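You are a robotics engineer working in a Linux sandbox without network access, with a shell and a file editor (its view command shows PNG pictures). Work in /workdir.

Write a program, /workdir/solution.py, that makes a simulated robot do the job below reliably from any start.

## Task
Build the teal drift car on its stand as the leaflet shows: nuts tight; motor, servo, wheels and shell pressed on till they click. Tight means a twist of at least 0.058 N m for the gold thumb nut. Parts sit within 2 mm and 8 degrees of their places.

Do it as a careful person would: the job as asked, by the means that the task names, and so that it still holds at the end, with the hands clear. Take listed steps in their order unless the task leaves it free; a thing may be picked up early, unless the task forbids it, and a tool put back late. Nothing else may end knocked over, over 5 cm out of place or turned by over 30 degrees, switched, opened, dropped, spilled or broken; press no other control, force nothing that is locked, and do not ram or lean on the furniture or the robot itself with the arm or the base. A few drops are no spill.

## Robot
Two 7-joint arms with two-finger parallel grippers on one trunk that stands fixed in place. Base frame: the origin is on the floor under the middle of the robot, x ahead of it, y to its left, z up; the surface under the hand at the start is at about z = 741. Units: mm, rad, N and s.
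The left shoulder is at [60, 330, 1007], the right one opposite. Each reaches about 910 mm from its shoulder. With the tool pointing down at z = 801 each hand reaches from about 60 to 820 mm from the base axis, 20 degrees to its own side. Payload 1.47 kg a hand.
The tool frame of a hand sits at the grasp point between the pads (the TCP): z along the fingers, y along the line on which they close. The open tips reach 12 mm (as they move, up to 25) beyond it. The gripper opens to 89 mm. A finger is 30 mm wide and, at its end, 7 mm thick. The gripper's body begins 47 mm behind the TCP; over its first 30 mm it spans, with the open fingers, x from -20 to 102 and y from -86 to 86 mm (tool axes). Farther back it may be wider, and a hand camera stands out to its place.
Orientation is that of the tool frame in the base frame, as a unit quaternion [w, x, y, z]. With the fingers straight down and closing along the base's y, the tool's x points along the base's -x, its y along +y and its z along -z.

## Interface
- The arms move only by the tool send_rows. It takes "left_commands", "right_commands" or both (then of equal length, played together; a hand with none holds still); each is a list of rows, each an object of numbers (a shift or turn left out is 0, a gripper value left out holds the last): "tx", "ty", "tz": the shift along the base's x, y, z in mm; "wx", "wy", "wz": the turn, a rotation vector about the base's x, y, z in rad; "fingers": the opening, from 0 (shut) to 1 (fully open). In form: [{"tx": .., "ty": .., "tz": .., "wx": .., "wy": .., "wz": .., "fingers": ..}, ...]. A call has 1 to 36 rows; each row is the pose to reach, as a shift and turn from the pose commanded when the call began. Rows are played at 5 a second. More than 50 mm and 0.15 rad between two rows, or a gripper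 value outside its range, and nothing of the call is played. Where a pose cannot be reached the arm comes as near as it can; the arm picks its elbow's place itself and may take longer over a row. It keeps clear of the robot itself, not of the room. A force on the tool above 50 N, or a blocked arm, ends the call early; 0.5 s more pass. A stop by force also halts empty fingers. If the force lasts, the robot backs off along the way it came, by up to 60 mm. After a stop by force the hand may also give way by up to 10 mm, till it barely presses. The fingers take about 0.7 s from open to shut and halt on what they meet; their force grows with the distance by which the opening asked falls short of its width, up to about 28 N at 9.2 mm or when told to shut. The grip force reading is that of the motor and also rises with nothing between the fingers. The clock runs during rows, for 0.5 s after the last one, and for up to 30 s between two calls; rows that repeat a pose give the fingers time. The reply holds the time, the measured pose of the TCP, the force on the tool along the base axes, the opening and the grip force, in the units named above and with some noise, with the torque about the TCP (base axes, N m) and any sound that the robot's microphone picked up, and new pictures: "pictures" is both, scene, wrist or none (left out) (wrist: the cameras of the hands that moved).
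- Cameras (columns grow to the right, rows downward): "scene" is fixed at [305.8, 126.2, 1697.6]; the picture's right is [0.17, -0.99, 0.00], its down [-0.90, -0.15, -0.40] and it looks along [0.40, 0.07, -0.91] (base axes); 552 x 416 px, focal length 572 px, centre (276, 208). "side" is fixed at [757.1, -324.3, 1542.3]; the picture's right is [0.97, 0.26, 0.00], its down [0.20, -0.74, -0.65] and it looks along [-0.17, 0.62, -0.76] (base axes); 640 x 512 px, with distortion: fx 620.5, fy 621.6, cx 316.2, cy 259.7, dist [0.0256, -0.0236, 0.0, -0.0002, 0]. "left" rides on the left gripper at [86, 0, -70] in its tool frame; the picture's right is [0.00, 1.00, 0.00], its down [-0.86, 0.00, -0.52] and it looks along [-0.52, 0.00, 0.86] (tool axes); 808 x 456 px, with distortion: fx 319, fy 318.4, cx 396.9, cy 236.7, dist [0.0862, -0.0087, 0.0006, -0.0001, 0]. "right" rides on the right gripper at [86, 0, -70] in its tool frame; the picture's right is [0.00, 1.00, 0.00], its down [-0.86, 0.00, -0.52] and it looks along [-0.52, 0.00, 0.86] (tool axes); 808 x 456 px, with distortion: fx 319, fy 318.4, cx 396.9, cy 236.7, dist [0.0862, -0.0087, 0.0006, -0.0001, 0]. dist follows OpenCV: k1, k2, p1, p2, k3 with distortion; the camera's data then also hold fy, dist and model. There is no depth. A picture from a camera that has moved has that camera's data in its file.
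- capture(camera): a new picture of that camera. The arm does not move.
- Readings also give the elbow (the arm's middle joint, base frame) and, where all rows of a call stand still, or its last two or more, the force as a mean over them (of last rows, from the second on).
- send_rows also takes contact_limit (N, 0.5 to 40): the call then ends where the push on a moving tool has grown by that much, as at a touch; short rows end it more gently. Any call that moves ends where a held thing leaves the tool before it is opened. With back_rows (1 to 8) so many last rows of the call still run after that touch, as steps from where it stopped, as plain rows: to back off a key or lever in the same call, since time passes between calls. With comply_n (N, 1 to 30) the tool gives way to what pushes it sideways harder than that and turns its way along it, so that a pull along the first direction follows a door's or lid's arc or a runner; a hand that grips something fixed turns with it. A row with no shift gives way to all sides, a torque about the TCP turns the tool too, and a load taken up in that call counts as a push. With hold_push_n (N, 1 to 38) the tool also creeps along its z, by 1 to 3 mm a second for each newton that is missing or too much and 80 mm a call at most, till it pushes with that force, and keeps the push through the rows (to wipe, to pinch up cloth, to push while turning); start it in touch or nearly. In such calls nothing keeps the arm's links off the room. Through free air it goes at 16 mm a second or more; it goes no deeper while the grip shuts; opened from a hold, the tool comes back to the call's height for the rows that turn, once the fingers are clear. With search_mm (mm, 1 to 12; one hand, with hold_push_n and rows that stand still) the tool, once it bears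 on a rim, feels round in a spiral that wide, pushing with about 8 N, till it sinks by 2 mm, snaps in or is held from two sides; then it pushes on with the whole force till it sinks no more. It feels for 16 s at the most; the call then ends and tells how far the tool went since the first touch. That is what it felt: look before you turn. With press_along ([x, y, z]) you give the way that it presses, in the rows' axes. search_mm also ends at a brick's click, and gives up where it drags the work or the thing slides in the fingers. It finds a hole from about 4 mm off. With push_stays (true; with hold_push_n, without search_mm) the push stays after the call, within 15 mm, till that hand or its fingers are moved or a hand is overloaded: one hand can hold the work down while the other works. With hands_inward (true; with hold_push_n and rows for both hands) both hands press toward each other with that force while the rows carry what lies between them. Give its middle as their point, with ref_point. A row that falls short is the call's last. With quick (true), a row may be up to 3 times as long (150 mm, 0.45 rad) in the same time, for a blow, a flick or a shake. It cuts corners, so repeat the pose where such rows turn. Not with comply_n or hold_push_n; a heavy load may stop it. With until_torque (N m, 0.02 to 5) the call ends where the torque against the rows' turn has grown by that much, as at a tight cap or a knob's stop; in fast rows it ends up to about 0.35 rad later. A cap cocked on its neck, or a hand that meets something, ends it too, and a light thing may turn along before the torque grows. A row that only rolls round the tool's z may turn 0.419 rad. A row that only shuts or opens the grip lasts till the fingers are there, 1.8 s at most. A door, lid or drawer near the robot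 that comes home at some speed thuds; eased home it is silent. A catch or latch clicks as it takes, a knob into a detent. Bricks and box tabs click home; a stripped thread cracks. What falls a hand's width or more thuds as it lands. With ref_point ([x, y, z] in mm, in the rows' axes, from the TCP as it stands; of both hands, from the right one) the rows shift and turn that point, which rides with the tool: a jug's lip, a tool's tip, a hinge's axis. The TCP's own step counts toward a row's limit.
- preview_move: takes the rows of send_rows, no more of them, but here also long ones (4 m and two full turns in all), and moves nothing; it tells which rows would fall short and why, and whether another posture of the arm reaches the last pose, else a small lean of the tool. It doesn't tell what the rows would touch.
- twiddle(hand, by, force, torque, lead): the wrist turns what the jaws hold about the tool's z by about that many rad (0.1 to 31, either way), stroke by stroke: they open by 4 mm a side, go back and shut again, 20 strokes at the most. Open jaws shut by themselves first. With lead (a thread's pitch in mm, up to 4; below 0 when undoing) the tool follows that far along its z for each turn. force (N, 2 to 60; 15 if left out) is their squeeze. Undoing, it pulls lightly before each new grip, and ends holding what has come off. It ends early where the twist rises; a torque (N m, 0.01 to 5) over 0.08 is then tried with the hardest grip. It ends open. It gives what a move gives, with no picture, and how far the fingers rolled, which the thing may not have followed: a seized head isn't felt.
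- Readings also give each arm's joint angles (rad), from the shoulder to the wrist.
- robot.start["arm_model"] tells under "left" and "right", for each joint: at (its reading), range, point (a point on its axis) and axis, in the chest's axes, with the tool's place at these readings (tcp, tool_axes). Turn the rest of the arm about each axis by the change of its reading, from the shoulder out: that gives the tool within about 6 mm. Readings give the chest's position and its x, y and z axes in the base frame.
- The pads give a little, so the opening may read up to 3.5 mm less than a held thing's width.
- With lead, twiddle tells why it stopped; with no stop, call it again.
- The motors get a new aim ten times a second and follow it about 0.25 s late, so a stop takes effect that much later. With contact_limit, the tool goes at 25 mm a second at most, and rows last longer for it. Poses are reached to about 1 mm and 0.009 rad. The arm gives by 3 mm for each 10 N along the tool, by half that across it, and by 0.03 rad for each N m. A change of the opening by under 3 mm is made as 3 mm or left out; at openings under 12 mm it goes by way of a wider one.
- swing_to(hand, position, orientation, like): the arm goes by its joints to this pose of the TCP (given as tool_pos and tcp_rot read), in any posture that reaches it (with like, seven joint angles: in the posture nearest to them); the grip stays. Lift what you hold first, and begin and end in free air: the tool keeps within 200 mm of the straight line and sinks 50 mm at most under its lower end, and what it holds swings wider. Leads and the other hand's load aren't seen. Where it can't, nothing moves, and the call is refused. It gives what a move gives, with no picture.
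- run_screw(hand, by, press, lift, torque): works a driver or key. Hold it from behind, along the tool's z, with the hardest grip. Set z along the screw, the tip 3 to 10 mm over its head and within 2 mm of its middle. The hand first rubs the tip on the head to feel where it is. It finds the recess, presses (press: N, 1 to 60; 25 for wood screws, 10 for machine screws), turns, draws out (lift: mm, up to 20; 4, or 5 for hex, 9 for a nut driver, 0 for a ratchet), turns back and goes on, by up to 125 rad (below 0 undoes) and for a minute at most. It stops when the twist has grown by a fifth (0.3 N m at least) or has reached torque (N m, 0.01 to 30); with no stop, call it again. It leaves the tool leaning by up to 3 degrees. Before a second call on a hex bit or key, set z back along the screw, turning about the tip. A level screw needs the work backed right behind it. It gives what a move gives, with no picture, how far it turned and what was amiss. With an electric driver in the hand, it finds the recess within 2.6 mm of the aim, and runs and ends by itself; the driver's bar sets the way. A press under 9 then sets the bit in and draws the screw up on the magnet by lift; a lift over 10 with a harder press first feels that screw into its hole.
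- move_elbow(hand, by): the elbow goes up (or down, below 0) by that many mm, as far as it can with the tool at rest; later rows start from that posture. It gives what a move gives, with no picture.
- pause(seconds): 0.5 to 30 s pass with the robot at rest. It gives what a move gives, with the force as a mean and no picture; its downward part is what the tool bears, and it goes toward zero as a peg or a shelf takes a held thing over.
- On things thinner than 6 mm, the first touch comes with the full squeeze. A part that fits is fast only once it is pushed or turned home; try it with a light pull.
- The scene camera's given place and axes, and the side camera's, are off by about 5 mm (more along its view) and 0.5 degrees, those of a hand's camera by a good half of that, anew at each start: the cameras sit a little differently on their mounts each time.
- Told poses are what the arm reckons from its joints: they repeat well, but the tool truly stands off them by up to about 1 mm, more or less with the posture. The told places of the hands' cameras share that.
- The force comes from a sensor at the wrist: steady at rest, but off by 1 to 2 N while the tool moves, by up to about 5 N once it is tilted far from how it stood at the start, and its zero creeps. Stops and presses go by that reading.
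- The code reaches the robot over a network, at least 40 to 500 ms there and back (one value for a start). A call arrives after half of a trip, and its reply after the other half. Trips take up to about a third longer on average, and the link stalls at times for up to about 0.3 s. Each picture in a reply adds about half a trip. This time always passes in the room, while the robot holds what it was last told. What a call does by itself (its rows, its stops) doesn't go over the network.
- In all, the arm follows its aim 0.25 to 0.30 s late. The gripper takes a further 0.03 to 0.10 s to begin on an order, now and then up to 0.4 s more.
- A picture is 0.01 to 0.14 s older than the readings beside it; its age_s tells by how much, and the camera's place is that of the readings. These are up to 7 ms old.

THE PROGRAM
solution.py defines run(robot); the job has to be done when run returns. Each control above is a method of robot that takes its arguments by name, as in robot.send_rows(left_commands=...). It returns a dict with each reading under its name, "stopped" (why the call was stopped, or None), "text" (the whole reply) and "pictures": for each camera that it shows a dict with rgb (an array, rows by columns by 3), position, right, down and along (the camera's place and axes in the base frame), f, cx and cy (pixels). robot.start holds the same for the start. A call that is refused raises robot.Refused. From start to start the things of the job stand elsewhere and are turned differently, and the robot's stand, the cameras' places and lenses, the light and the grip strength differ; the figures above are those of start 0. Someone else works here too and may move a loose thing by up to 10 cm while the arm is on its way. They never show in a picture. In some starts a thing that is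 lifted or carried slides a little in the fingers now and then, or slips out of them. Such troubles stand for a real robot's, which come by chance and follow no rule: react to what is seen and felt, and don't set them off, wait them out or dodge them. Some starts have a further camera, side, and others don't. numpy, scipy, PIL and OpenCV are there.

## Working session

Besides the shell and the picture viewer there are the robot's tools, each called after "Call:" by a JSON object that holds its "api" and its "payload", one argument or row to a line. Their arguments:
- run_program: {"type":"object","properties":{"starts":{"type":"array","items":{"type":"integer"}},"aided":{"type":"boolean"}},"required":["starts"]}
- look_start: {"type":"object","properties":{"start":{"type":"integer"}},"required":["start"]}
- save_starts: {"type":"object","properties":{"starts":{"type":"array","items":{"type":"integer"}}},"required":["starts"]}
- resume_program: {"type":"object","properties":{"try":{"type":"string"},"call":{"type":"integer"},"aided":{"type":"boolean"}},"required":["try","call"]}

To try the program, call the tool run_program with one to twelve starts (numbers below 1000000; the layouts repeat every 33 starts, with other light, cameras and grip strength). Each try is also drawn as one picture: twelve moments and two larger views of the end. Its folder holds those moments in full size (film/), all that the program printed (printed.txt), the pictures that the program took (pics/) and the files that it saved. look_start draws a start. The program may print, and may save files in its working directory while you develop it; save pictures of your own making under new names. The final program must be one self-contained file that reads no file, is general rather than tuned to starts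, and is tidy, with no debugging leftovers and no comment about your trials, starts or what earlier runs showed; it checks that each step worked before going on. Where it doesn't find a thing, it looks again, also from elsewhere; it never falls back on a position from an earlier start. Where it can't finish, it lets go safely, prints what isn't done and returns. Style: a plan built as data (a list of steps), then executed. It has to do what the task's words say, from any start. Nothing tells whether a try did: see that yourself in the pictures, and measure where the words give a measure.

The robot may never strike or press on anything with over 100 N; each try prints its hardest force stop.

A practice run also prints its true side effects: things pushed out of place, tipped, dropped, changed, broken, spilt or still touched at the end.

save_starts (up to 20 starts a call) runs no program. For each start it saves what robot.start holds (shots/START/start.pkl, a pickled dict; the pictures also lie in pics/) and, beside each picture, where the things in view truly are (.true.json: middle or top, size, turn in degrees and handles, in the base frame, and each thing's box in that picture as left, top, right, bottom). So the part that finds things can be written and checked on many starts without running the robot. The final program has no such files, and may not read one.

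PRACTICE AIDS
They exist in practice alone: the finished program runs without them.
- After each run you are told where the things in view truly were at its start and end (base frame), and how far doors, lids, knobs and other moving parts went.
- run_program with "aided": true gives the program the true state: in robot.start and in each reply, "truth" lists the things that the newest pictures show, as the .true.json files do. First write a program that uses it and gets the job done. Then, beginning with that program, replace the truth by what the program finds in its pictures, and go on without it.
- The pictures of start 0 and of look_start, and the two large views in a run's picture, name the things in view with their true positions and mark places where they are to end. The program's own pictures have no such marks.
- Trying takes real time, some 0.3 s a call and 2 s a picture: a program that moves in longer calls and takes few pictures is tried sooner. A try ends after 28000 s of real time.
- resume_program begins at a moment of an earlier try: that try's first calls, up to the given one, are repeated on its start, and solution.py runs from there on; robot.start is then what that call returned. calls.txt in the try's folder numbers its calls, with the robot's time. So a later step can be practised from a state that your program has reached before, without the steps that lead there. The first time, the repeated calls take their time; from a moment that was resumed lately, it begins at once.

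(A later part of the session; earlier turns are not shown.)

```bash
cd /workdir && cat src/c_calib.py src/d_kit.py
```

```text
# ---------------------------------------------------------------- the hand cameras' mounts

def grid_rays(view, level):
    """For base x and y, the rays (camera axes) to points on the mat's grid lines that cross that axis."""
    mat = cv2.medianBlur(view.rgb, 9).astype(np.float32)
    grey = mat.mean(2)
    even = ((grey > 0.6 * np.percentile(grey, 80)) & (np.ptp(mat, axis=2) < 0.3 * grey)
            & (cv2.morphologyEx(grey, cv2.MORPH_GRADIENT, np.ones((7, 7))) < 0.12 * grey))
    ridge = even * (grey - cv2.GaussianBlur(view.rgb.astype(np.float32).mean(2), (0, 0), 0.7)) / (grey + 1)
    across, along = np.meshgrid(np.arange(-280, 280, 0.5), np.arange(-280, 280, 1.0))
    rays = []
    for offsets in ((across, along), (along, across)):
        points = np.stack([*offsets, 0 * along], -1) + [view.eye[0], view.eye[1], level]
        pixels = view.project(points).astype(np.float32)
        bands = cv2.remap(ridge, pixels[..., 0], pixels[..., 1], cv2.INTER_LINEAR).reshape(-1, 14, 1120)
        least = bands.reshape(-1, 2, 7, 1120).mean(2).min(1)
        bands, middles = bands.mean(1), points.reshape(-1, 14, 1120, 3).mean(1)
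        row, column = np.nonzero(((bands == cv2.dilate(bands, np.ones((1, 21)))) & (least > 0.012))[:, 1:-1])
        before, peak, after = (bands[row, column + k] for k in range(3))
        share = 0.5 * (before - after) / np.minimum(before - 2 * peak + after, -1e-9)
        found = middles[row, column + 1] + share[:, None] * (middles[0, 1] - middles[0, 0])
        rays.append(unit(apply(inv(view.frame), found)))
    return rays


def calibrate(views, level):
    """Finds how a hand camera sits off its told pose, from views of the mat's grid at about that level.

    Returns the correction, the mat's level and how many of the points found lie on the grid.
    """
    rays = [grid_rays(view, level) for view in views]
    middle = np.mean([view.eye for view in views], axis=0)

    def on_mat(values):
        frames = [nudged(view.told, values[:6]) for view in views]
        lines = []
        for axis in range(2):
            ways = np.vstack([found[axis] @ frame[:3, :3].T for found, frame in zip(rays, frames)])
            eyes = np.repeat([frame[:3, 3] for frame in frames], [len(found[axis]) for found in rays], axis=0)
            points = eyes + ways * ((level + values[6] - eyes[:, 2]) / ways[:, 2])[:, None] - middle
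            lines.append(points @ rot(Z * values[7] / 100)[:, axis])
        return lines

    def residuals(values):
        return np.concatenate([(places - first + spacing / 2) % spacing - spacing / 2 for places, first, spacing
                               in zip(on_mat(values), values[8:10], values[10:12])])

    values, spacings = np.zeros(12), np.arange(44, 58, 0.1)
    for axis, places in enumerate(on_mat(values)):
        waves = np.exp(2j * np.pi * places / spacings[:, None]).sum(1)
        best = abs(waves).argmax()
        values[[8 + axis, 10 + axis]] = spacings[best] * np.angle(waves[best]) / (2 * np.pi), spacings[best]
    stiffness = np.diag(np.r_[np.full(3, 1 / 3 ** 2), np.full(3, 1 / 0.6 ** 2), 1 / 1.5 ** 2, 1, np.full(4, 1e-6)])
    for tolerance in np.geomspace(6, 0.3, 12):
        errors, slopes = jacobian(lambda step: residuals(values + step), 12)
        weighted = slopes.T * (abs(slopes) < 1e3).all(1) / (1 + (errors / tolerance) ** 2) ** 2 / tolerance ** 2
        values -= np.linalg.solve(weighted @ slopes + stiffness, weighted @ errors + stiffness @ values)
    return nudged(np.eye(4), values[:6]), level + values[6], int((abs(residuals(values)) < 0.4).sum())


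# ---------------------------------------------------------------- the kit

@dataclass
class Grip:
    """Two opposite faces of a part: the axis across them, where they lie on it, points spread over them,
    how far beyond their middle the finger tips may reach, and by how many degrees the pads may lean on them."""
    axis: int
    span: tuple
    face: np.ndarray
    depths: tuple
    leans: tuple

    @property
    def width(self):
        return self.span[1] - self.span[0]


def flat_grip(axis, span, first, second, depths=(-1, 0, 1, 2, 3, 4.5, 6, 8), leans=(0,)):
    """Faces that cover these ranges of the two axes after the grip's axis."""
    a, b = np.meshgrid(*(np.linspace(low, high, 17)[1::2] for low, high in (first, second)))
    return Grip(axis, span, np.roll(np.c_[a.ravel(), b.ravel(), np.full(64, np.mean(span))], axis + 1, axis=1),
                depths, leans)


UPRIGHT, OVER = pose(), pose(turn=X * np.pi)
SIDES, ENDS = ([pose(turn=s * axis * np.pi / 2) for s in (1, -1)] for axis in (X, Y))


@dataclass(eq=False)
class Kind:
    """A kind of part. Its frame has z up as it is to sit; the first grip is the one to fit it with."""
    name: str
    colour: str
    shape: Shape
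    spans: list
    grips: list = ()
    spins: int = 1
    rests: tuple = (UPRIGHT,)

    def turns(self):
        """The turns about z that leave the part as it was."""
        return np.array([pose(turn=Z * 2 * np.pi * k / self.spins) for k in range(self.spins)])

    @property
    def middle(self):
        return (self.shape.corners.min(0) + self.shape.corners.max(0)) / 2

    @property
    def size(self):
        return np.ptp(self.shape.corners, axis=0).max()

    @property
    def area(self):
        return np.sort(np.ptp(self.shape.corners, axis=0))[1:].prod()

    def apart(self, first, second):
        """How far two poses of the part differ: at its middle, and in angle."""
        turns = inv(first) @ second @ self.turns()
        cosine = (np.trace(turns[:, :3, :3], axis1=1, axis2=2).max() - 1) / 2 if self.spins < 3 else turns[0, 2, 2]
        return np.linalg.norm(apply(first, self.middle) - apply(second, self.middle)), np.arccos(np.clip(cosine, -1, 1))


def brick(name, colour, half_x, half_y, height, radius, patches=()):
    xs, ys, zs = both(half_x), both(half_y), (0, height)
    grips = [flat_grip(0, xs, both(half_y - radius / 2), zs), flat_grip(1, ys, zs, both(half_x - radius))]
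    return Kind(name, colour, Shape([slab(half_x, half_y, radius, zs, colour)], patches), [(xs, ys, zs)], grips, 2,
                (UPRIGHT, SIDES[0], ENDS[0]))


def arc(start, middle, stop):
    share = np.linspace(-1, 1, 7)[:-1, None]
    start, middle, stop = np.array([start, middle, stop], float)
    return middle + share * (stop - start) / 2 + share ** 2 * ((start + stop) / 2 - middle)


def pane(front, side, rear, nose, tail):
    """A window across the shell, from three points of its right edge and the middles of its other two."""
    front, side, rear, mirror = np.array([front, side, rear, (1, -1, 1)], float)
    outline = [arc(front * mirror, nose, front), arc(front, side, rear), arc(rear, tail, rear * mirror),
               arc(rear * mirror, side * mirror, front * mirror)]
    return Patch(np.vstack(outline), unit(np.cross(rear - front, Y)), 'teal')


def shell_shape():
    def section(x, low, foot, top, high):
        return [(x, -foot, low), (x, foot, low), (x, top, high), (x, -top, high)]

    body = [(-76, 1, 25, 23, 14), (-62, 0, 28, 26, 22), (-31, 0, 29, 28, 27.5), (58, 0, 29, 27, 30), (76, 4, 27, 26, 30)]
    cabin = [(-30, 27, 27, 26, 27.5), (-2, 27, 28, 20, 40), (35, 27, 28, 20.5, 39.5), (56, 27, 27, 25, 30.4)]
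    solids = [Solid(np.array([section(*a), section(*b)], float), 'teal')
              for run in (body, cabin) for a, b in zip(run, run[1:])]
    patches = [pane((-27.7, 26.2, 28.6), (-15, 23, 35), (-2.2, 20.2, 40.8), (-32.4, 0, 30.2), (-3.9, 0, 42.2)),
               pane((35.1, 20.9, 40.3), (45.6, 23.4, 36), (56.1, 25.8, 31.1), (35.9, 0, 41.7), (57.2, 0, 32.7)),
               Patch(slab(5, 27.2, 3.1, [32.5], 'black').ends[0] + 71.2 * X, Z, 'black')]
    return Shape([], [patch.at(pose(-1.2 * Z)) for patch in patches], solids, 1.5)


def chassis_solids():
    solids = [block(both(72.4), both(14.9), (0, FLOOR), 'black')]
    for x, half_x, half_y in ((-32.07, 6, 12), (-5.6, 7.9, 22), (12.9, 8, 13.5), (62.47, 8, 12.5)):
        for s in (-1, 1):
            solids += [block((x + s * half_x, x + s * (half_x + 1.1)), both(half_y + 1.1), (FLOOR, 5.3), 'black'),
                       block((x - half_x, x + half_x), (s * half_y, s * (half_y + 1.1)), (FLOOR, 5.3), 'black')]
    solids += [block(xs, both(8.9), (FLOOR, 14.9), 'azure') for xs in ((-52.05, -38.6), (39.4, 52.4))]
    solids += [rod((x, 0, 0), 2.7, (14.9, 24.6), 'black') for x in POSTS]
    for x in STUDS:
        solids += [rod((x, 0, 0), 3.27, (FLOOR, SHOULDER), 'azure'), rod((x, 0, 0), 2, (SHOULDER, 22.6), 'metal')]
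    for s in (-1, 1):
        solids += [block((-72.4, -61.5), (s * 14.9, s * 16.9), (0, FLOOR), 'black'),
                   block((-17.2, 21.35), (s * 14.9, s * 25), (0, FLOOR), 'black'),
                   block((-21.1, 25.1), (s * 25.5, s * 29), (-4, 3.3), 'metal'),
                   rod((-67.55, s * 10, 0), 1.5, (FLOOR, 12.2), 'metal')]
        for x in AXLES:
            solids += [block((x - 2.3, x + 2.3), (s * 16.2, s * 19), (2.6, 14.8), 'azure'),
                       rod((x, 0, AXLE_Z), 3.8, (s * 19, s * 21.5), 'metal', 1),
                       rod((x, 0, AXLE_Z), 1.35, (s * 21.5, s * 26.8), 'metal', 1)]
    return solids + [rod((53.2, 0, 9.25), 7.1, (-15, -13), 'metal', 1)]


def spans_of(solids):
    return [tuple(zip(solid.ends.min((0, 1)), solid.ends.max((0, 1)))) for solid in solids]


FLOOR, SHOULDER, AXLE_Z = 1.86, 13.57, 9.38
POSTS, STUDS, AXLES = (-46.04, 49.44), (-19.06, 27.42), (-46.03, 44.97)
SPRINGS = [((x - 7, x + 3), both(16), (2, 16)) for x in AXLES]
STAND = [(both(56), both(35), (-55, -49)), (both(25), both(25), (-55, 0))]
CHASSIS = Kind('chassis', 'black', Shape(chassis_solids(), [], [block(*span, 'metal') for span in STAND], 1.5),
               spans_of(chassis_solids()) + SPRINGS + STAND)

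MOTOR = Kind('motor', 'orange',
             Shape([block(both(11.83), both(7.38), (0, 3.84), 'black'), rod((0, 0, 8.83), 7.02, both(11.41), 'orange', 0),
                    rod((0, 0, 8.83), 2.74, (13.94, 16.23), 'gold', 0)]),
             [(both(11.8), both(7.4), (0, 15.9)), ((11.8, 16.2), both(2.8), (6, 11.6))],
             [flat_grip(0, (-11.41, 16.23), both(2.3), (6.5, 11.1)), flat_grip(1, both(7.2), (1, 9.5), both(11))],
             rests=(UPRIGHT, OVER, *SIDES, ENDS[1]))
SERVO = Kind('servo', 'blue',
             Shape([block(both(11.28), both(5.19), (0, 12.47), 'blue'), rod((5.79, 0, 0), 4.38, (12.83, 14.27), 'white')]),
             [(both(11.3), both(5.3), (0, 12.5)), ((1.4, 10.2), both(4.4), (12.5, 14.3))],
             [flat_grip(0, both(11.3), both(5), (0, 12.4)), flat_grip(1, both(5.3), (0, 12.4), both(11))],
             rests=(UPRIGHT, OVER, *SIDES, *ENDS))
CONTROLLER = replace(brick('speed controller', 'green', 12.9, 7.06, 10.85, 0.9),
                     shape=Shape([slab(12.9, 7.06, 0.9, (0, 8.86), 'green')], [],
                                 [block((x - 0.6, x + 0.6), both(6.8), (8.86, 10.85), 'green')
                                  for x in np.linspace(-11.2, 11.2, 9)]))
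BATTERY = brick('battery', 'yellow', 21.35, 7.2, 10.3, 1.3)
BUMPER = brick('bumper', 'pink', 20.95, 4.96, 9.76, 3.4, [disc((x, 0, 9.77), 1.89, Z, 'pink') for x in both(10)])
DECK = Kind('top deck', 'red',
            Shape([slab(28.08, 8.02, 4, (0, 1.6), 'red')], [disc((x, 0, 1.61), 2.2, Z, 'red') for x in both(23.15)]),
            [(both(28), both(8), (0, 1.6))],
            [flat_grip(0, both(28.08), both(4), (0, 1.6), (3.5, 4.5, 6)), flat_grip(1, both(8), (0, 1.6), both(12), (3, 3.7, 4.5))], 2,
            (UPRIGHT, pose(11.05 * Z)))
NUT = Kind('nut', 'gold', Shape([rod((0, 0, 0), 6.42, (2, 11.77), 'gold')], [disc((0, 0, 11.78), 1.93, Z, 'black')],
                                [rod((0, 0, 0), 4, (0, 2), 'gold')]),
           [(both(6.4), both(4.5), (0, 11.8)), (both(4.5), both(6.4), (0, 11.8))],
           [flat_grip(0, both(6.4), both(2), (2, 11.8))], 24, (UPRIGHT, OVER, SIDES[0]))
WHEEL = Kind('wheel', 'black', Shape([rod((0, 0, 0), 12.25, both(4.25), 'black')]),
             [(both(12.5), both(6), both(4.5)), (both(6), both(12.5), both(4.5)), (both(10), both(10), both(4.5))],
             [flat_grip(0, both(12.5), both(2.5), both(4))], 24, (UPRIGHT, OVER, SIDES[0]))
SHELL = Kind('shell', 'teal', shell_shape(), [(both(78), both(30), (0, 32)), ((-25, 55), both(25), (32, 43))],
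             [flat_grip(1, both(29.5), (8, 26), both(16), (4, 7, 10, 13), (0, -4, 4, -8, 8, -12, 12))], rests=(UPRIGHT, OVER, *SIDES))
RACK = Kind('rack', 'tan',
            Shape([slab(43.85, 14.9, 3, (0, 3.6), 'tan')]
                  + [block(x + np.array(xs), ys, (3.6, 8.6), 'tan') for x in both(22.1) for s in (-1, 1)
                     for xs, ys in ((both(11.4), (s * 5, s * 7.9)), ((s * 8.8, s * 11.4), both(5)))], spacing=1.5),
            [(both(44), both(15), (0, 4)), (both(33.5), both(8), (4, 9))], spins=2)
REST = Kind('rest', 'tan',
            Shape([slab(21.4, 14.9, 2, (0, 3.3), 'tan')]
                  + [block((s * 15, s * 18.6), both(12.9), (3.3, 11.05), 'tan') for s in (-1, 1)]),
            [(both(21.4), both(14.9), (0, 3.3))] + [((s * 15, s * 18.6), both(12.9), (3.3, 11.05)) for s in (-1, 1)],
            spins=2)
```

```bash
cd /workdir && cat src/e_arm.py
```

```text
# ---------------------------------------------------------------- boxes and the robot's own shape

class Boxes:
    """Oriented boxes, made from (x, y, z) ranges in a frame."""

    def __init__(self, spans=(), frame=np.eye(4)):
        spans = np.array(spans, float).reshape(-1, 3, 2)
        self.centres, self.halves = apply(frame, spans.mean(2)), np.ptp(spans, axis=2) / 2
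        self.axes = np.broadcast_to(frame[:3, :3], (len(spans), 3, 3))

    def __add__(self, other):
        total = Boxes()
        for name in ('centres', 'halves', 'axes'):
            setattr(total, name, np.concatenate([getattr(self, name), getattr(other, name)]))
        return total

    def distance(self, points):
        """From each point to each box."""
        beyond = abs(np.einsum('...mc,mck->...mk', points[..., None, :] - self.centres, self.axes)) - self.halves
        return np.linalg.norm(np.maximum(beyond, 0), axis=-1) + np.minimum(beyond.max(-1), 0)

    def clearance(self, spans, frames, most=20):
        """The least gap to boxes with these ranges in each of the frames, by separating axes."""
        own = Boxes(spans)
        centres = np.einsum('nck,hk->nhc', frames[:, :3, :3], own.centres) + frames[:, None, :3, 3]
        close = self.distance(centres) - np.linalg.norm(own.halves, axis=1)[:, None] < most
        frame, mine, other = np.nonzero(close)
        turn = frames[frame, :3, :3].transpose(0, 2, 1)
        theirs = (turn @ self.axes[other]).transpose(0, 2, 1)
        offset = turn @ (self.centres[other] - centres[frame, mine])[..., None]
        crossed = np.cross(np.eye(3)[:, None], theirs[:, None]).reshape(-1, 9, 3)
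        crossed = np.where(abs(crossed).max(2, keepdims=True) > 1e-3, unit(crossed), X)
        ways = np.concatenate([np.broadcast_to(np.eye(3), theirs.shape), theirs, crossed], 1)
        gaps = (abs(ways @ offset) - abs(ways) @ own.halves[mine, :, None]
                - abs(ways @ theirs.transpose(0, 2, 1)) @ self.halves[other, :, None])
        least = np.full(len(frames), float(most))
        np.minimum.at(least, frame, gaps.max((1, 2), initial=-np.inf))
        return least


WIDEST = 88.8
STRAIGHT = 0.62
CAMERA = pose((86.3, 0, -69.7), orthonormal(np.array([Y, (-0.856, 0, -0.517), (-0.517, 0, 0.856)]).T))
LINKS = [(1, (0, 0, 0), (0, 75, 0), 55), (1, (0, 80, 20), (0, 80, 110), 50), (1, (0, 80, 110), (0, 0, 190), 50),
         (2, (0, 0, 190), (52, 0, 293), 52), (3, (52, 0, 293), (52, 75, 293), 50), (3, (52, 75, 293), (0, 75, 370), 48),
         (3, (0, 75, 370), (-25, 0, 400), 48), (4, (-25, 0, 400), (-25, 0, 480), 45),
         (4, (-25, 0, 480), (-25, 68, 570), 32), (4, (-25, 62, 570), (-25, 62, 645), 36),
         (5, (-25, 0, 635), (-101, 0, 635), 50), (6, (-101, 0, 610), (-101, 0, 730), 42)]


def tip_depth(width):
    """How far the finger tips reach beyond the TCP at that opening."""
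    return np.sqrt(55 ** 2 - (width / 2 - 8.93) ** 2) - 29.74


def pad_spans(narrow, wide):
    """The room that the pads take as they move between two openings, in the tool's frame."""
    depths = tip_depth(np.linspace(narrow, wide, 5))
    tip, root, inner, outer = depths.max(), depths.min() - 39, narrow / 2, wide / 2
    layers = [(15, outer + 6.5, tip - 2.5), (12.5, outer + 6.5, tip), (8.5, outer + 11.5, tip - 7.5)]
    return [(both(x), (s * inner, s * y), (root, z)) for x, y, z in layers for s in (-1, 1)]


def hand_spans(narrow, wide):
    """The same for the whole hand; all but the pads are given some mm to spare."""
    tip = tip_depth(np.linspace(narrow, wide, 5)).max()
    levers = [(both(x), (s * (narrow / 2 - 1), s * (wide / 2 + y)), (-90, tip - z))
              for x, y, z in ((16, 21, 39), (16, 34, 47), (10, 52, 57)) for s in (-1, 1)]
    return pad_spans(narrow, wide) + levers + [
        (both(26), both(53), (-80, -44)), (both(36), both(53), (-160, -80)), ((-59, 0), both(20), (-125, -75)),
        ((0, 80), both(10), (-130, -82)), ((64, 107), both(19), (-102, -59))]


class Kinematics:
    """An arm's joints as screws, taken back to the posture in which all of them read zero."""

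    def __init__(self, model, chest):
        self.limits = np.array(model['range'], float)
        self.set_screws(unit(np.array(model['axis'], float)), np.array(model['point'], float) + chest)
        back = self.links(-np.array([model['at']], float))[0]
        self.tool = back[6] @ pose(np.array(model['tcp']) + chest, orthonormal(np.array(model['tool_axes']).T))
        self.set_screws((back[:, :3, :3] @ self.axes[..., None])[..., 0],
                        np.array([apply(frame, point) for frame, point in zip(back, self.points)]))
        self.shoulder = self.points[1]
        mirror = np.array([1, np.sign(self.shoulder[1]), 1])
        balls = [(link - 1, *(self.shoulder + mirror * point), 1, radius)
                 for link, start, stop, radius in LINKS for point in np.linspace(start, stop, 4)]
        self.balls = np.array(balls)

    def set_screws(self, axes, points):
        self.axes, self.points, self.screws = axes, points, np.zeros((7, 4, 4))
        self.screws[:, :3, :3] = np.cross(np.eye(3), axes[:, None])
        self.screws[:, :3, 3] = np.cross(points, axes)

    def links(self, joints):
        """How each link has moved from the zero posture, for each row of joint angles."""
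        angles = joints[..., None, None]
        moves = np.eye(4) + np.sin(angles) * self.screws + (1 - np.cos(angles)) * (self.screws @ self.screws)
        for k in range(1, 7):
            moves[:, k] = moves[:, k - 1] @ moves[:, k]
        return moves

    def forward(self, joints):
        """The tool's poses and Jacobians."""
        links = self.links(joints)
        tools = links[:, 6] @ self.tool
        axes = (links[..., :3, :3] @ self.axes[..., None])[..., 0]
        points = (links[..., :3, :3] @ self.points[..., None])[..., 0] + links[..., :3, 3]
        return tools, np.concatenate([np.cross(axes, tools[:, None, :3, 3] - points), axes], 2).transpose(0, 2, 1)

    def seeds(self, goals, swivel):
        """Postures to start the search from: elbow up, the tool down and turned like the goal."""
        side, away = self.axes[0, 2], goals[:, :3, 3] - self.shoulder
        joints = np.tile([0, 0.5, swivel, 1.5, 0, 1.1, 0], (len(goals), 1))
        joints[:, 0] = np.sign(side) * heading(away.T) - 0.7 * swivel
        relative = self.forward(joints)[0][:, :3, :3].transpose(0, 2, 1) @ goals[:, :3, :3]
        roll = np.arctan2(relative[:, 1, 0] - relative[:, 0, 1], relative[:, 0, 0] + relative[:, 1, 1])
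        joints[:, 6] = roll * np.sign(self.axes[6] @ self.tool[:3, 2])
        return joints

    def solve(self, goals, joints, rounds=12):
        """Postures for the goals that keep the third joint of the given ones, and which of them get there."""
        joints, free = np.array(joints, float), [0, 1, 3, 4, 5, 6]
        for _ in range(rounds):
            tools, slopes = self.forward(joints)
            slopes = slopes[:, :, free] / np.repeat([300, 1], 3)[:, None]
            errors = np.c_[(goals[:, :3, 3] - tools[:, :3, 3]) / 300,
                           Rotation.from_matrix(goals[:, :3, :3] @ tools[:, :3, :3].transpose(0, 2, 1)).as_rotvec()]
            across, size = slopes.transpose(0, 2, 1), (errors ** 2).sum(1)
            step = np.linalg.solve(across @ slopes + (1e-4 + 0.1 * size[:, None, None]) * np.eye(6),
                                   across @ errors[..., None])[..., 0]
            joints[:, free] += step / np.maximum(1, abs(step).max(1, keepdims=True) / 0.5)
            joints = np.clip(joints, self.limits[:, 0] + 0.1, self.limits[:, 1] - 0.1)
            joints[:, 3] = np.maximum(joints[:, 3], STRAIGHT)
        return joints, size < 1e-6

    def gaps(self, joints, boxes):
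        """The gap to the boxes all along the arm's links, for each posture."""
        centres = self.links(joints)[:, self.balls[:, 0].astype(int), :3] @ self.balls[:, 1:5, None]
        return boxes.distance(centres[..., 0]).min(2) - self.balls[:, 5]


# ---------------------------------------------------------------- moving an arm

class Arm:
    """One arm: where it was sent (`aim`), where it is (`tool`), what it holds (`load`), feels and hears.

    The told place of its camera is truer than that of its tool; `bias` carries the one over to the other.
    """

    def __init__(self, robot, hand):
        self.robot, self.hand = robot, hand
        self.model = Kinematics(robot.start['arm_model'][hand], np.round(robot.start['chest position']))
        self.mount, self.calibrated = np.eye(4), False
        self.zero, self.bias, self.load, self.sounds = np.zeros(3), np.zeros(3), None, []
        self.note(robot.start)
        self.aim, self.opening = self.tool, WIDEST

    def note(self, reply):
        def read(name):
            return np.array(reply[f'{self.hand}_{name}'], float)

        self.tool = pose(read('tool_pos') + self.bias, Rotation.from_quat(np.roll(read('tcp_rot'), -1)).as_matrix())
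        self.joints, self.width = read('joint angles'), float(read('gripper_width'))
        self.raw_force, self.torque, self.stopped = read('wrist_force'), read('ft_torque'), reply.get('stopped')
        self.sounds += re.findall('[a-z]+', str(reply.get('heard') or ''))

    def call(self, control, may_stop=False, **arguments):
        try:
            self.note(getattr(self.robot, control)(**arguments))
        except self.robot.Refused as refusal:
            raise Trouble(f'a move was refused ({refusal})') from None
        if self.load and ('left the tool' in (self.stopped or '') or self.width < self.load.grip.width - 7):
            self.aim, self.load.held, self.load = self.tool, None, None
            raise Trouble('the part slipped out of the fingers')
        if self.stopped and not may_stop:
            self.aim = self.tool
            raise Trouble(self.stopped.split(';')[0])

    @property
    def force(self):
        return self.raw_force - self.zero

    @property
    def clicked(self):
        return bool({'snap', 'click'} & set(self.sounds))

    def tare(self):
        self.zero = self.raw_force

    def follow(self, path, openings=(), **limits):
        """Sends the tool through these poses, one a row. Returns whether it got to the end within the limits."""
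        rows = [dict(zip(('tx', 'ty', 'tz', 'wx', 'wy', 'wz'), np.r_[
            target[:3, 3] - self.aim[:3, 3], rotvec(target[:3, :3] @ self.aim[:3, :3].T)].tolist())) for target in path]
        for row, opening in zip(rows, openings):
            self.opening = float(np.clip(opening, 0, WIDEST))
            row['fingers'] = self.opening / WIDEST
        self.call('send_rows', bool(limits), **{f'{self.hand}_commands': rows}, **limits)
        if self.stopped:
            passed = [at for ends in zip([self.aim] + path, path) for at in [ends[0]] + self.line(*ends, 1, 0.01)]
            path = [min(passed, key=lambda at: np.linalg.norm(step_between(at, self.tool)))]
        self.aim = path[-1]
        return not self.stopped

    @staticmethod
    def line(start, stop, speed, turn_step=0.12):
        """The poses of a straight move at that many mm a second."""
        shift, turn = stop[:3, 3] - start[:3, 3], rotvec(stop[:3, :3] @ start[:3, :3].T)
        count = int(np.ceil(max(np.linalg.norm(shift) * 5 / speed, np.linalg.norm(turn) / turn_step, 1)))
        return [pose(start[:3, 3] + shift * k / count, rot(turn * k / count) @ start[:3, :3])
                for k in range(1, count + 1)]

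    def move(self, *goals, speed=100, **limits):
        path = [self.aim]
        for goal in goals:
            path += self.line(path[-1], goal, speed)
        path = path[1:] + path[-1:]
        return all(self.follow(path[k:k + 36], **limits) for k in range(0, len(path), 36))

    def grip(self, opening):
        self.follow([self.aim] * 2, [opening] * 2)

    def swing(self, goal, joints):
        quaternion = np.roll(Rotation.from_matrix(goal[:3, :3]).as_quat(), 1)
        self.call('swing_to', hand=self.hand, position=(goal[:3, 3] - self.bias).tolist(),
                  orientation=quaternion.tolist(), like=joints.tolist())
        self.aim = goal

    def lean(self, push, square):
        """Changes the aim so that the tool pushes with that force, and keeps it turned like `square`."""
        change, along = push + self.force, self.tool[:3, 2]
        slopes = self.model.forward(self.joints[None])[1][0]
        give = slopes @ slopes[:3].T @ change / 1e6
        shift = give[:3] + 0.15 * change + 0.1 * along * (along @ change)
        turn = rot(give[3:] + 0.7 * rotvec(square[:3, :3] @ self.tool[:3, :3].T))
        self.move(pose(self.aim[:3, 3] + shift, turn @ self.aim[:3, :3]), speed=15)

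    def look(self):
        """A picture from the hand's camera, with the fingers as screens."""
        view = View(self.robot.capture(camera=self.hand)['pictures'][self.hand], self.mount)
        view.tool = view.told @ inv(CAMERA)
        change = view.tool[:3, 3] - self.tool[:3, 3]
        self.tool, self.aim, self.bias = view.tool, shifted(self.aim, change), self.bias + change
        fingers = [block(*span, 'black') for span in hand_spans(self.width, self.width)[:10]]
        view.screens = [(Shape(fingers, spacing=50), view.tool)]
        return view
```

```bash
cd /workdir && cat src/f_plan.py
```

```text
# ---------------------------------------------------------------- the workplace

FINGERS_DOWN = np.diag([1.0, -1, -1])
TABLE_LEVEL = 742
HOVER = 45
PAD_SETBACK = 1.2


@dataclass(eq=False)
class Thing:
    """Something that was seen, and what it rests in. While a hand has it by a grip, `held` is its pose in the
    tool's frame; once it is on the car, `seat` tells where."""
    kind: Kind
    frame: np.ndarray
    views: list = field(default_factory=list)
    support: 'Thing' = None
    grip: Grip = None
    held: np.ndarray = None
    seat: 'Seat' = None

    @property
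    def middle(self):
        return apply(self.frame, self.kind.middle)

    def boxes(self):
        return Boxes(self.kind.spans, self.frame)


class Room:
    """The stand with what is round it, and the things on the table."""
    MAT = ((-165, 185), both(340))
    STAND_HEIGHT = 55

    def __init__(self, car):
        self.car, self.level, self.things = car, car[2, 3] - self.STAND_HEIGHT, []

    def furniture(self):
        """The table, the wall, the leaflets that lean back behind the mat, and the next workplace."""
        corner = pose((*self.car[:2, 3], self.level))
        flat = [(both(900), both(1500), (-100, 0)), (both(900), (355, 500), (0, 1200)),
                ((-250, 205), (-1500, -355), (0, 50)), ((70, 170), (-450, -365), (0, 175))]
        leaning = [((0, 150), span, (0, 350)) for span in (both(190), (-900, -330))]
        return Boxes(flat, corner) + Boxes(leaning, corner @ pose((205, 0, -2), Y * 38 * DEG))

    def obstacles(self, without=None):
        others = [thing.boxes() for thing in self.things if thing is not without and thing.held is None]
        return sum(others, self.furniture() + Boxes(CHASSIS.spans, self.car))

    def screens(self, without=None):
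        """What may stand between a camera and the thing looked at."""
        return [(CHASSIS.shape, self.car)] + [(thing.kind.shape, thing.frame) for thing in self.things
                                              if thing is not without and thing.held is None]

    def count(self, kind):
        return sum(thing.kind is kind for thing in self.things)

    def holds(self, place):
        """Whether a place is on this workplace's part of the table."""
        x, y = (place - self.car[:3, 3])[:2]
        return -350 < y < 355 and -400 < x < (215 if abs(y) < 180 else 330)

    def mat_margin(self, place):
        """How far inside the mat's edge a place is."""
        return min(min(at - low, high - at) for at, (low, high) in zip(place - self.car[:3, 3], self.MAT))

    def surface(self, place):
        return self.level - 2 * (self.mat_margin(place) < 0)


# ---------------------------------------------------------------- grasps and ways

@dataclass
class Stance:
    """An arm at a thing: the thing's pose, the tool's pose in the thing's frame, the tool's path from there
    to where it hovers, and the posture at that hover."""
    arm: Arm
    frame: np.ndarray
    grasp: np.ndarray
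    path: np.ndarray
    joints: np.ndarray
    cost: float
    thing: Thing = None
    grip: Grip = None
    opening: float = WIDEST


def grasps(kind, grip, pitches, offsets):
    """Tool poses on a grip, in the part's frame, and what each costs for the part of the faces that it misses."""
    across, middle = np.eye(3)[grip.axis], grip.face.mean(0)
    poses, costs = [], []
    for side, pitch in itertools.product((1, -1) if kind.spins == 1 else (1,), pitches):
        along = rot(across * pitch * DEG) @ -Z
        axes = np.array([np.cross(side * across, along), side * across, along]).T
        face = (grip.face - middle) @ axes
        for offset, depth in itertools.product(offsets, grip.depths):
            inside = np.c_[15 - abs(face[:, 0] - offset), depth - PAD_SETBACK - face[:, 2]]
            share = np.mean(np.clip(inside.min(1) + 0.5, 0, 1) * np.clip((inside.sum(1) - 1) / 2, 0, 1))
            if share > 0.3:
                poses.append(pose(middle + axes @ [offset, 0, depth - tip_depth(grip.width)], axes))
                costs.append(3 * (1 - share) + 0.05 * abs(offset))
    return np.array(poses), np.array(costs)


def hand_costs(obstacles, spans, passed, least):
    """What it costs to bring the hand through each row of poses: infinite where it has less room than `least`."""
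    gaps = np.full(len(passed), 4.0)
    for k in range(passed.shape[1]):
        index = np.flatnonzero(gaps > least)
        gaps[index] = np.minimum(gaps[index], obstacles.clearance(spans, passed[index, k], 4))
    return np.where(gaps > least, 1.6 * (1 - (gaps - least) / (4 - least)) ** 3, np.inf)


def sight_costs(obstacles, tools, targets):
    """What it costs that something stands between the hand's camera and what it is to look at."""
    eyes = (tools @ CAMERA)[:, :3, 3]
    points = targets[:, None] + np.linspace(0.2, 0.8, 9)[:, None] * (eyes - targets)[:, None]
    return 1.5 * np.clip(1 - obstacles.distance(points).min((1, 2)) / 12, 0, 1)


def arm_costs(arm, room, tools, hovers):
    """What it costs the arm to be at each tool pose and its hover, and its posture at the hover."""
    costs, postures, furniture = np.full(len(tools), np.inf), np.zeros((len(tools), 7)), room.furniture()
    in_reach = np.ones(len(tools), bool)
    for swivel in (0, -0.4, 0.4, -0.8, 0.8, -1.2):
        index = np.flatnonzero(in_reach & (costs > abs(swivel) + 0.2))
        if not len(index):
            break
        down, there = arm.model.solve(tools[index], arm.model.seeds(tools[index], swivel))
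        up, above = arm.model.solve(hovers[index], down, 6)
        gap = np.minimum(arm.model.gaps(down, furniture), arm.model.gaps(up, furniture)).min(1)
        bend = np.minimum(down[:, 3], up[:, 3])
        cost = (abs(swivel) + np.clip(1 - (gap - 14) / 10, 0, 1) + 4 * np.maximum(abs(down[:, 6]) - 2.7, 0)
                + 3 * np.maximum(0.85 - bend, 0))
        better = there & above & (gap > 14) & (cost < costs[index])
        costs[index[better]], postures[index[better]], in_reach[index] = cost[better], up[better], bend > STRAIGHT
    return costs, postures


def stances(arm, room, thing, frames, grasp_poses, costs, spans, way=None, window=0.5, least=0.3):
    """The stances for a thing at one of these poses and in one of these grasps, down to `window` behind the best.

    `way` holds the shifts by which the thing leaves a seat; without it the thing is on the table.
    """
    if not len(grasp_poses):
        return []
    tools = (frames[None] @ grasp_poses[:, None]).reshape(-1, 4, 4)
    tilt = np.arccos(np.clip(-tools[:, 2, 2], -1, 1))
    totals = np.broadcast_to(costs.reshape(len(grasp_poses), -1), (len(grasp_poses), len(frames))).ravel()
    totals = totals + np.where(tilt < 95 * DEG, 1.2 * tilt + 1.5 * tilt ** 2, np.inf)
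    order, obstacles, found = np.argsort(totals)[:np.isfinite(totals).sum()], room.obstacles(thing), []
    for index in np.split(order, range(300, len(order), 300)):
        if not len(index) or totals[index[0]] > min([stance.cost for stance in found], default=np.inf) + window:
            break
        passed = np.repeat(tools[index, None], 4 if way is None else len(way) + 1, 1)
        back = unit(Z * 0.3 - tools[index, None, :3, 2])
        passed[:, 1:, :3, 3] += Z * 12 + back * [[0], [16], [HOVER - 12]] if way is None else way
        totals[index] += hand_costs(obstacles, spans, passed, least + 0.5 * (way is None))
        index, passed = index[np.isfinite(totals[index])], passed[np.isfinite(totals[index])]
        extra, postures = arm_costs(arm, room, passed[:, 0], passed[:, -1])
        if way is None:
            extra += sight_costs(obstacles, passed[:, 1], frames[index % len(frames), :3] @ [*thing.kind.middle, 1])
        found += [Stance(arm, frames[k % len(frames)], grasp_poses[k // len(frames)], path, joints, totals[k] + more)
                  for k, path, joints, more in zip(index, passed, postures, extra) if np.isfinite(more)]
    return sorted(found, key=lambda stance: stance.cost)


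def cheapest_grasps(found):
    """The different grasps among these stances, each with its least cost."""
    best = {}
    for stance in found:
        best.setdefault(stance.grasp.tobytes(), stance)
    return np.array([s.grasp for s in best.values()]).reshape(-1, 4, 4), np.array([s.cost for s in best.values()])


def route(arm, room, goal, joints):
    """Poses and postures to swing through so that the arm, the hand and its load keep clear."""
    obstacles, furniture = room.obstacles(), room.furniture()
    spans = hand_spans(min(arm.width, arm.opening), max(arm.width, arm.opening))

    def gaps(tools):
        gap = obstacles.clearance(spans, tools)
        return np.minimum(gap, obstacles.clearance(arm.load.kind.spans, tools @ arm.load.held)) if arm.load else gap

    def raised(frame, posture):
        inward = unit((arm.model.shoulder - frame[:3, 3]) * [1, 1, 0])
        frames = [shifted(frame, up * (Z + inward / 4)) for up in (25, 55, 120)]
        high = pose((480, 0.55 * arm.model.shoulder[1], room.level + 250), frame[:3, :3])
        frames = np.array(frames + [high, pose(high[:3, 3], FINGERS_DOWN)])
        postures, there = arm.model.solve(frames, np.vstack([[posture] * 4, arm.model.seeds(frames[4:], 0)]), 25)
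        return list(zip(frames[there], postures[there]))

    def clear(start, stop):
        postures = np.linspace(start, stop, 30)
        tools = arm.model.forward(postures)[0]
        needed = (end_gaps - 2 + 0.3 * np.linalg.norm(tools[:, None, :3, 3] - ends[:, :3, 3], axis=2)).min(1)
        return (arm.model.gaps(postures, furniture) > link_gaps).all() and (gaps(tools) > np.minimum(needed, 16)).all()

    nodes = [(arm.tool, arm.joints), (goal, joints)]
    ends, end_postures = (np.array(column) for column in zip(*nodes))
    end_gaps, link_gaps = gaps(ends), np.minimum(arm.model.gaps(end_postures, furniture).min(0) - 4, 10)
    nodes += raised(*nodes[0]) + raised(*nodes[1])
    queue, done = [(0, [0])], set()
    while queue:
        length, path = heapq.heappop(queue)
        here = path[-1]
        if here in done or (len(path) > 1 and not clear(nodes[path[-2]][1], nodes[here][1])):
            continue
        if here == 1:
            return [nodes[k] for k in path[1:]]
        done.add(here)
        for k in set(range(len(nodes))) - done:
            rise = abs(nodes[k][0][2, 3] - nodes[here][0][2, 3])
            heapq.heappush(queue, (length + 0.4 + abs(nodes[k][1] - nodes[here][1]).max() + rise / 100, path + [k]))
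    raise Trouble('no clear way for the arm')


@dataclass(eq=False)
class Seat:
    """Where a part goes, in the car's frame. The part first meets it `entry` mm out, and has found its way in
    once it is less than `caught` mm out; the fingers bring it to `short` mm out. Then the grasps to consider,
    and the force to feel the way in with."""
    kind: Kind
    frame: np.ndarray
    entry: float
    caught: float
    short: float = 0
    out: np.ndarray = field(default_factory=lambda: Z)
    grips: int = 1
    pitches: tuple = tuple(range(-50, 51, 10))
    offsets: tuple = (0, -3, 3, -6, 6, -9, 9)
    push: float = 5

    def way(self, car):
        """The shifts by which the part comes off, the last one to where it hovers."""
        clear = self.out * (self.entry + 2.5)
        lift = Z * (22 if self.out[2] else 34)
        return np.array([clear / 2, clear, clear + lift / 2, clear + lift]) @ car[:3, :3].T


def seat_stances(arm, room, thing, seat, grasp_poses, costs, width, window=0.5, least=0.3):
    frames = room.car @ shifted(seat.frame, seat.out * seat.short) @ thing.kind.turns()
    return stances(arm, room, thing, frames, grasp_poses, costs, hand_spans(width, width + 5), seat.way(room.car),
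                   window, least)


def take_stances(arm, room, thing, grip, grasp_poses, costs, window=0.5):
    """The ways to take a thing where it lies by one of these grasps, best first."""
    leans = np.array(grip.leans) * DEG
    pivot = pose(Z * (tip_depth(grip.width) - np.mean(grip.depths)))
    rolls = np.array([pivot @ pose(turn=X * lean) @ inv(pivot) for lean in leans])
    grasp_poses, costs = (grasp_poses[:, None] @ rolls).reshape(-1, 4, 4), (costs[:, None] + 8 * abs(leans)).ravel()
    found = []
    for spare, penalty in ((12, 0), (6, 0.7)):
        opening = min(grip.width + spare, WIDEST)
        options = stances(arm, room, thing, thing.frame @ thing.kind.turns(), grasp_poses, costs + penalty,
                          hand_spans(grip.width, opening), window=window)
        found += [replace(stance, thing=thing, grip=grip, opening=opening) for stance in options]
    return sorted(found, key=lambda stance: stance.cost)


def direct_takes(arm, room, things, seat):
    """The ways to take one of these things so that it can go straight on the seat, best first."""
    found = []
    for grip in seat.kind.grips[:seat.grips]:
        options = seat_stances(arm, room, things[0], seat, *grasps(seat.kind, grip, seat.pitches, seat.offsets),
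                               grip.width, 2.5)
        for thing in things if options else ():
            found += take_stances(arm, room, thing, grip, *cheapest_grasps(options))
    return sorted(found, key=lambda stance: stance.cost)


def free_spots(room, thing, shoulder):
    """Places in front of the stand with much room round them and within easy reach of that shoulder, best first."""
    spots = np.array([(x, y, 0) for x in range(430, 700, 15) for y in range(-260, 190, 15)], float)
    spots += [0, room.car[1, 3], room.level + 25]
    size = np.linalg.norm(np.ptp(thing.kind.shape.corners, axis=0)[:2]) / 2
    others = sum([other.boxes() for other in room.things if other is not thing], Boxes(CHASSIS.spans, room.car))
    gaps = others.distance(spots).min(1) - size
    margins = np.array([room.mat_margin(spot) for spot in spots])
    costs = (np.maximum(70 - gaps, 0) / 15 + 0.7 * (margins < 0) + 3 * (abs(margins) < 0.6 * size + 6)
             + np.linalg.norm((spots - thing.middle)[:, :2], axis=1) / 400
             + np.maximum(np.linalg.norm((spots - shoulder)[:, :2], axis=1) - 660, 0) / 10)
    chosen = []
    for k in np.argsort(costs):
        if gaps[k] > 10 and all(np.linalg.norm(spots[k] - spot) > 60 for spot, _ in chosen):
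            chosen.append((spots[k], costs[k]))
    return [(np.array([*spot[:2], room.surface(spot)]), cost) for spot, cost in chosen[:6]]


def laid(kind, rest, place, yaw):
    """The pose of a thing that lies in that way with its middle over the place."""
    turn = rot(Z * yaw) @ rest[:3, :3]
    return pose(place - (turn @ kind.middle) * [1, 1, 0] + Z * (rest[2, 3] - (kind.shape.corners @ turn[2]).min()), turn)


def lay_stances(arm, room, thing, rest, grip, grasp_poses, costs, shoulder):
    """The best ways to lay a thing down in that way, with room round it and handy for that shoulder."""
    spots = free_spots(room, thing, shoulder)
    frames = np.array([laid(thing.kind, rest, place, yaw * DEG) for place, _ in spots for yaw in range(0, 360, 30)])
    if not len(frames):
        return []
    extra = np.repeat([cost for _, cost in spots], 12) + [0.25 * thing.kind.apart(thing.frame, at)[1] for at in frames]
    return stances(arm, room, thing, frames, grasp_poses, costs[:, None] + extra,
                   hand_spans(grip.width, grip.width + 8), window=0)


def relocation(arms, room, thing, rest):
    """The best stances to take a thing where it lies and to lay it in that way where the first arm has it handy."""
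    least, best = np.inf, None
    for arm, grip in itertools.product(arms, thing.kind.grips):
        penalty = 1.5 * (arm is not arms[0])
        if penalty + 1.5 < least:
            poses, costs = grasps(thing.kind, grip, range(-180, 180, 10), (0, -5, 5, -10, 10))
            upward = abs(poses[:, :3, 2] @ rest[2, :3] + 1) < 0.5
            takes = take_stances(arm, room, thing, grip, poses[upward], costs[upward] + penalty, 0.8)
            lays = lay_stances(arm, room, thing, rest, grip, *cheapest_grasps(takes), arms[0].model.shoulder)
            if lays and lays[0].cost < least:
                least, best = lays[0].cost, (next(t for t in takes if np.allclose(t.grasp, lays[0].grasp)), lays[0])
    return best
```

```bash
cd /workdir && cat src/g_find.py
```

```text
# ---------------------------------------------------------------- finding things

LEAST_EVIDENCE, GOOD_EVIDENCE = 0.2, 0.35
MIRRORING = {'gold'}


def sampled(image, pixels):
    pixels = pixels.astype(np.float32)
    return cv2.remap(image, pixels[..., 0], pixels[..., 1], cv2.INTER_LINEAR)


def find_car(views, around, reach, step):
    """The chassis as a dark cross with two blue blocks on it, within reach of a place."""
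    def grid(xs, ys, z):
        return [(x, y, z) for x in xs for y in ys]

    blocks = grid((-50, -41, 42, 50), (-6, 0, 6), 14.9)
    plate = grid((-68, -58, -32, -8, 12, 34, 62), (-10, 10), FLOOR) + grid((-8, 12), (-19, 19), FLOOR)
    beside = grid((-80, 80), (-10, 10), 0) + grid((-62, 66), (-25, 25), 0)
    places = np.array(grid(*[np.arange(-reach, reach, step)] * 2, 0)) + around
    scores = sum(sign * sampled(view.match(colour), view.project(places[:, None] + points)).mean(1) for view in views
                 for sign, colour, points in ((2, 'azure', blocks), (1, 'black', plate), (-1, 'black', beside)))
    return fit_edges(views, CHASSIS.shape, pose(places[scores.argmax()]), (3, 3, 1, 0.5, 0.5, 3))


def fill(image, pixels, value):
    cv2.fillConvexPoly(image, cv2.convexHull(np.round(16 * pixels).astype(np.int32)), value, shift=4)


def outlines(view, shape, frame):
    """Each solid of a shape with its corners in the picture, the farthest first."""
    corners = apply(frame, shape.corners)
    stops = np.cumsum([solid.ends.size // 3 for solid in shape.solids])[:-1]
    parts = zip(shape.solids, np.split(corners, stops), np.split(view.project(corners), stops))
    return sorted(parts, key=lambda part: -np.linalg.norm(part[1].mean(0) - view.eye))


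class Search:
    """Looks for one kind of part by its colours. What known things cover above that level counts for nothing."""

    def __init__(self, kind, views, screens, level):
        self.kind, self.views, self.screens, self.open = kind, views, screens, {}
        self.colours = sorted({solid.colour for solid in kind.shape.solids} & {*PAINTS, 'black'})
        for view in views:
            self.open[view] = np.ones(view.size[::-1], np.float32)
            for screen in view.screens + screens:
                for _, corners, pixels in outlines(view, *screen):
                    if corners[:, 2].max() > level:
                        fill(self.open[view], pixels, 0)

    def evidence(self, view, frame, reach=0):
        """For each shift of up to `reach` px: the pixels for the part less those against it, and how many show."""
        parts = outlines(view, self.kind.shape, frame)
        pixels = np.vstack([part[2] for part in parts])
        low, high = np.floor(pixels.min(0)).astype(int) - 4, np.ceil(pixels.max(0)).astype(int) + 5
        labels = np.zeros((high - low)[::-1], np.uint8)
        for solid, _, pixels in parts:
            fill(labels, pixels - low, 2 + self.colours.index(solid.colour) if solid.colour in self.colours else 1)
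        for patch in self.kind.shape.patches:
            if patch.normal @ (apply(inv(frame), view.eye) - patch.outline[0]) > 0:
                fill(labels, view.project(apply(frame, patch.outline)) - low, 1)
        rim = (cv2.dilate(labels, np.ones((7, 7))) > 0) & (labels == 0)

        def crop(image):
            return cv2.warpAffine(image, np.c_[np.eye(2), reach - low], tuple(high - low + 2 * reach), flags=0)

        def summed(values, mask):
            return cv2.matchTemplate(shown * values, mask.astype(np.float32), cv2.TM_CCORR)

        shown = crop(self.open[view])
        total = 0
        for k, colour in enumerate(self.colours):
            match = crop(view.match(colour))
            total += summed(match if colour in MIRRORING else 1.5 * match - 0.5, labels == 2 + k)
        return total - summed(crop(view.match(self.kind.colour)), rim), summed(1, labels > 1)

    def score(self, frame):
        """The evidence of all views in square mm, and as a share of what should show."""
        middle, sums = apply(frame, self.kind.middle), np.zeros(2)
        for view in self.views:
            if (abs(view.project(middle) / view.size - 0.5) < 0.52).all():
                sums += np.ravel(self.evidence(view, frame)) / view.scale(middle) ** 2
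        return sums[0], sums[0] / (sums[1] + 0.15 * self.kind.area)

    def blobs(self, level):
        """Patches of the part's colour, the largest first: their view and their middle on that level."""
        found = []
        for view in self.views:
            mask = cv2.morphologyEx((view.match(self.kind.colour) * self.open[view] > 0.5).astype(np.uint8),
                                    cv2.MORPH_OPEN, np.ones((2, 2)))
            _, _, stats, centres = cv2.connectedComponentsWithStats(cv2.morphologyEx(mask, cv2.MORPH_CLOSE, np.ones((4, 4))))
            places = view.on_level(centres, level)
            shares = stats[:, 4] / view.scale(places) ** 2 / self.kind.area
            found += [(share, view, place) for share, place in zip(shares[1:], places[1:]) if 0.2 < share < 3]
        return [blob[1:] for blob in sorted(found, key=lambda blob: -min(blob[0], 1 / blob[0]))]

    def guesses(self, view, frames, count=4):
        """The likeliest of these poses in one view, each moved on its level to where it fits best."""
        found = []
        for frame in frames:
            middle = apply(frame, self.kind.middle)
            reach = int(0.35 * self.kind.size * view.scale(middle))
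            _, best, _, at = cv2.minMaxLoc(self.evidence(view, frame, reach)[0])
            found.append((best, shifted(frame, view.on_level(view.project(middle) + at - reach, middle[2])[0] - middle)))
        chosen = []
        for _, frame in sorted(found, key=lambda guess: -guess[0]):
            if len(chosen) < count and all(self.kind.apart(frame, other)[1] > 0.5 for other in chosen):
                chosen.append(frame)
        return chosen


def settle(room, kind, views, frame, screens, far, lying=True):
    """Refines the pose of a thing on the table, up to about `far` mm; over the mat's edge it may lie aslant."""
    middle = apply(frame, kind.middle)
    level = lying and not -kind.size / 2 < room.mat_margin(middle) < 3
    spread = freedoms(frame, (far, far, 0.2, 0.3, 0.3, 3 * far) if level else (far, far, 1, 4, 4, 3 * far))
    reach = far * max(view.scale(middle) for view in views if view.shows(middle)[0] or view is views[-1])
    return fit_edges(views, kind.shape, frame, spread, screens, np.geomspace(max(reach, 2.5), 1.5, 4))[0]


def evidence(kind, views, frame, screens=()):
    """The share of a part's colours that shows where it would be in that pose."""
    return Search(kind, views, list(screens), apply(frame, kind.middle)[2]).score(frame)[1]


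def spokes_side(views, frame, screens):
    """Above zero where the white spokes of a wheel are on the side that its z points to; the other face is dark."""
    rings, total = np.vstack([circle(0 * Z, radius, 2, 24) for radius in (2, 4, 6, 8)]), 0
    for view in views:
        facing = unit(apply(inv(frame), view.eye))[2]
        points = apply(frame, np.c_[rings, np.full(len(rings), 4.25 * np.sign(facing))])
        if abs(facing) > 0.2 and view.shows(points, screens).all():
            total += facing * np.clip(sampled(view.hsv()[2], view.project(points)[None]).mean() - 0.31, -0.12, 0.12)
    return total


def find_in_rack(room, rack, views):
    """The wheels that stand in a rack."""
    screens = room.screens(rack)
    frames = [rack.frame @ pose((x, 0, 16.45), X * np.pi / 2) for x in both(22.1)]
    frames = [frame for frame in frames if evidence(WHEEL, views, frame, screens) > LEAST_EVIDENCE]
    sides = np.array([spokes_side(views, frame, screens) for frame in frames])
    return [Thing(WHEEL, frame @ (UPRIGHT if side + 0.3 * sides.sum() > 0 else OVER), list(views), rack)
            for frame, side in zip(frames, sides)]


def find_lying(room, kind, views, count, rests):
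    """Up to that many things of a kind that lie on the table in one of these ways, the surest first."""
    if count <= 0:
        return []
    screens = room.screens()
    level = room.level + kind.middle[2] - kind.shape.corners[:, 2].min() + max(rest[2, 3] for rest in rests)
    search, found = Search(kind, views, screens, level), []

    def known(place, things):
        return any(np.linalg.norm((place - thing.middle)[:2]) < 0.5 * kind.size for thing in things)

    for view, place in search.blobs(level):
        if not room.holds(place) or known(place, [thing for share, thing in found if share > GOOD_EVIDENCE]):
            continue
        place[2] = room.surface(place)
        options = []
        for rest in rests:
            yaws = np.arange(0, 360 / kind.spins if abs(rest[2, 2]) > 0.9 else 360, 15) * DEG
            options += search.guesses(view, [laid(kind, rest, place, yaw) for yaw in yaws], 2)
        scored = sorted(((*search.score(frame), frame) for frame in options), key=lambda option: -option[0])
        if scored[0][1] > LEAST_EVIDENCE / 2:
            options = [settle(room, kind, views, frame, screens, 2.5) for _, _, frame in scored[:3]]
            frame = max(options, key=lambda frame: search.score(frame)[0] * (1 + 0.05 * (frame[2, 2] > 0.9)))
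            found.append((search.score(frame)[1], Thing(kind, frame, list(views))))
    chosen = []
    for share, thing in sorted(found, key=lambda pair: -pair[0]):
        if share > GOOD_EVIDENCE and not known(thing.middle, chosen):
            chosen.append(thing)
    return chosen[:count]
```

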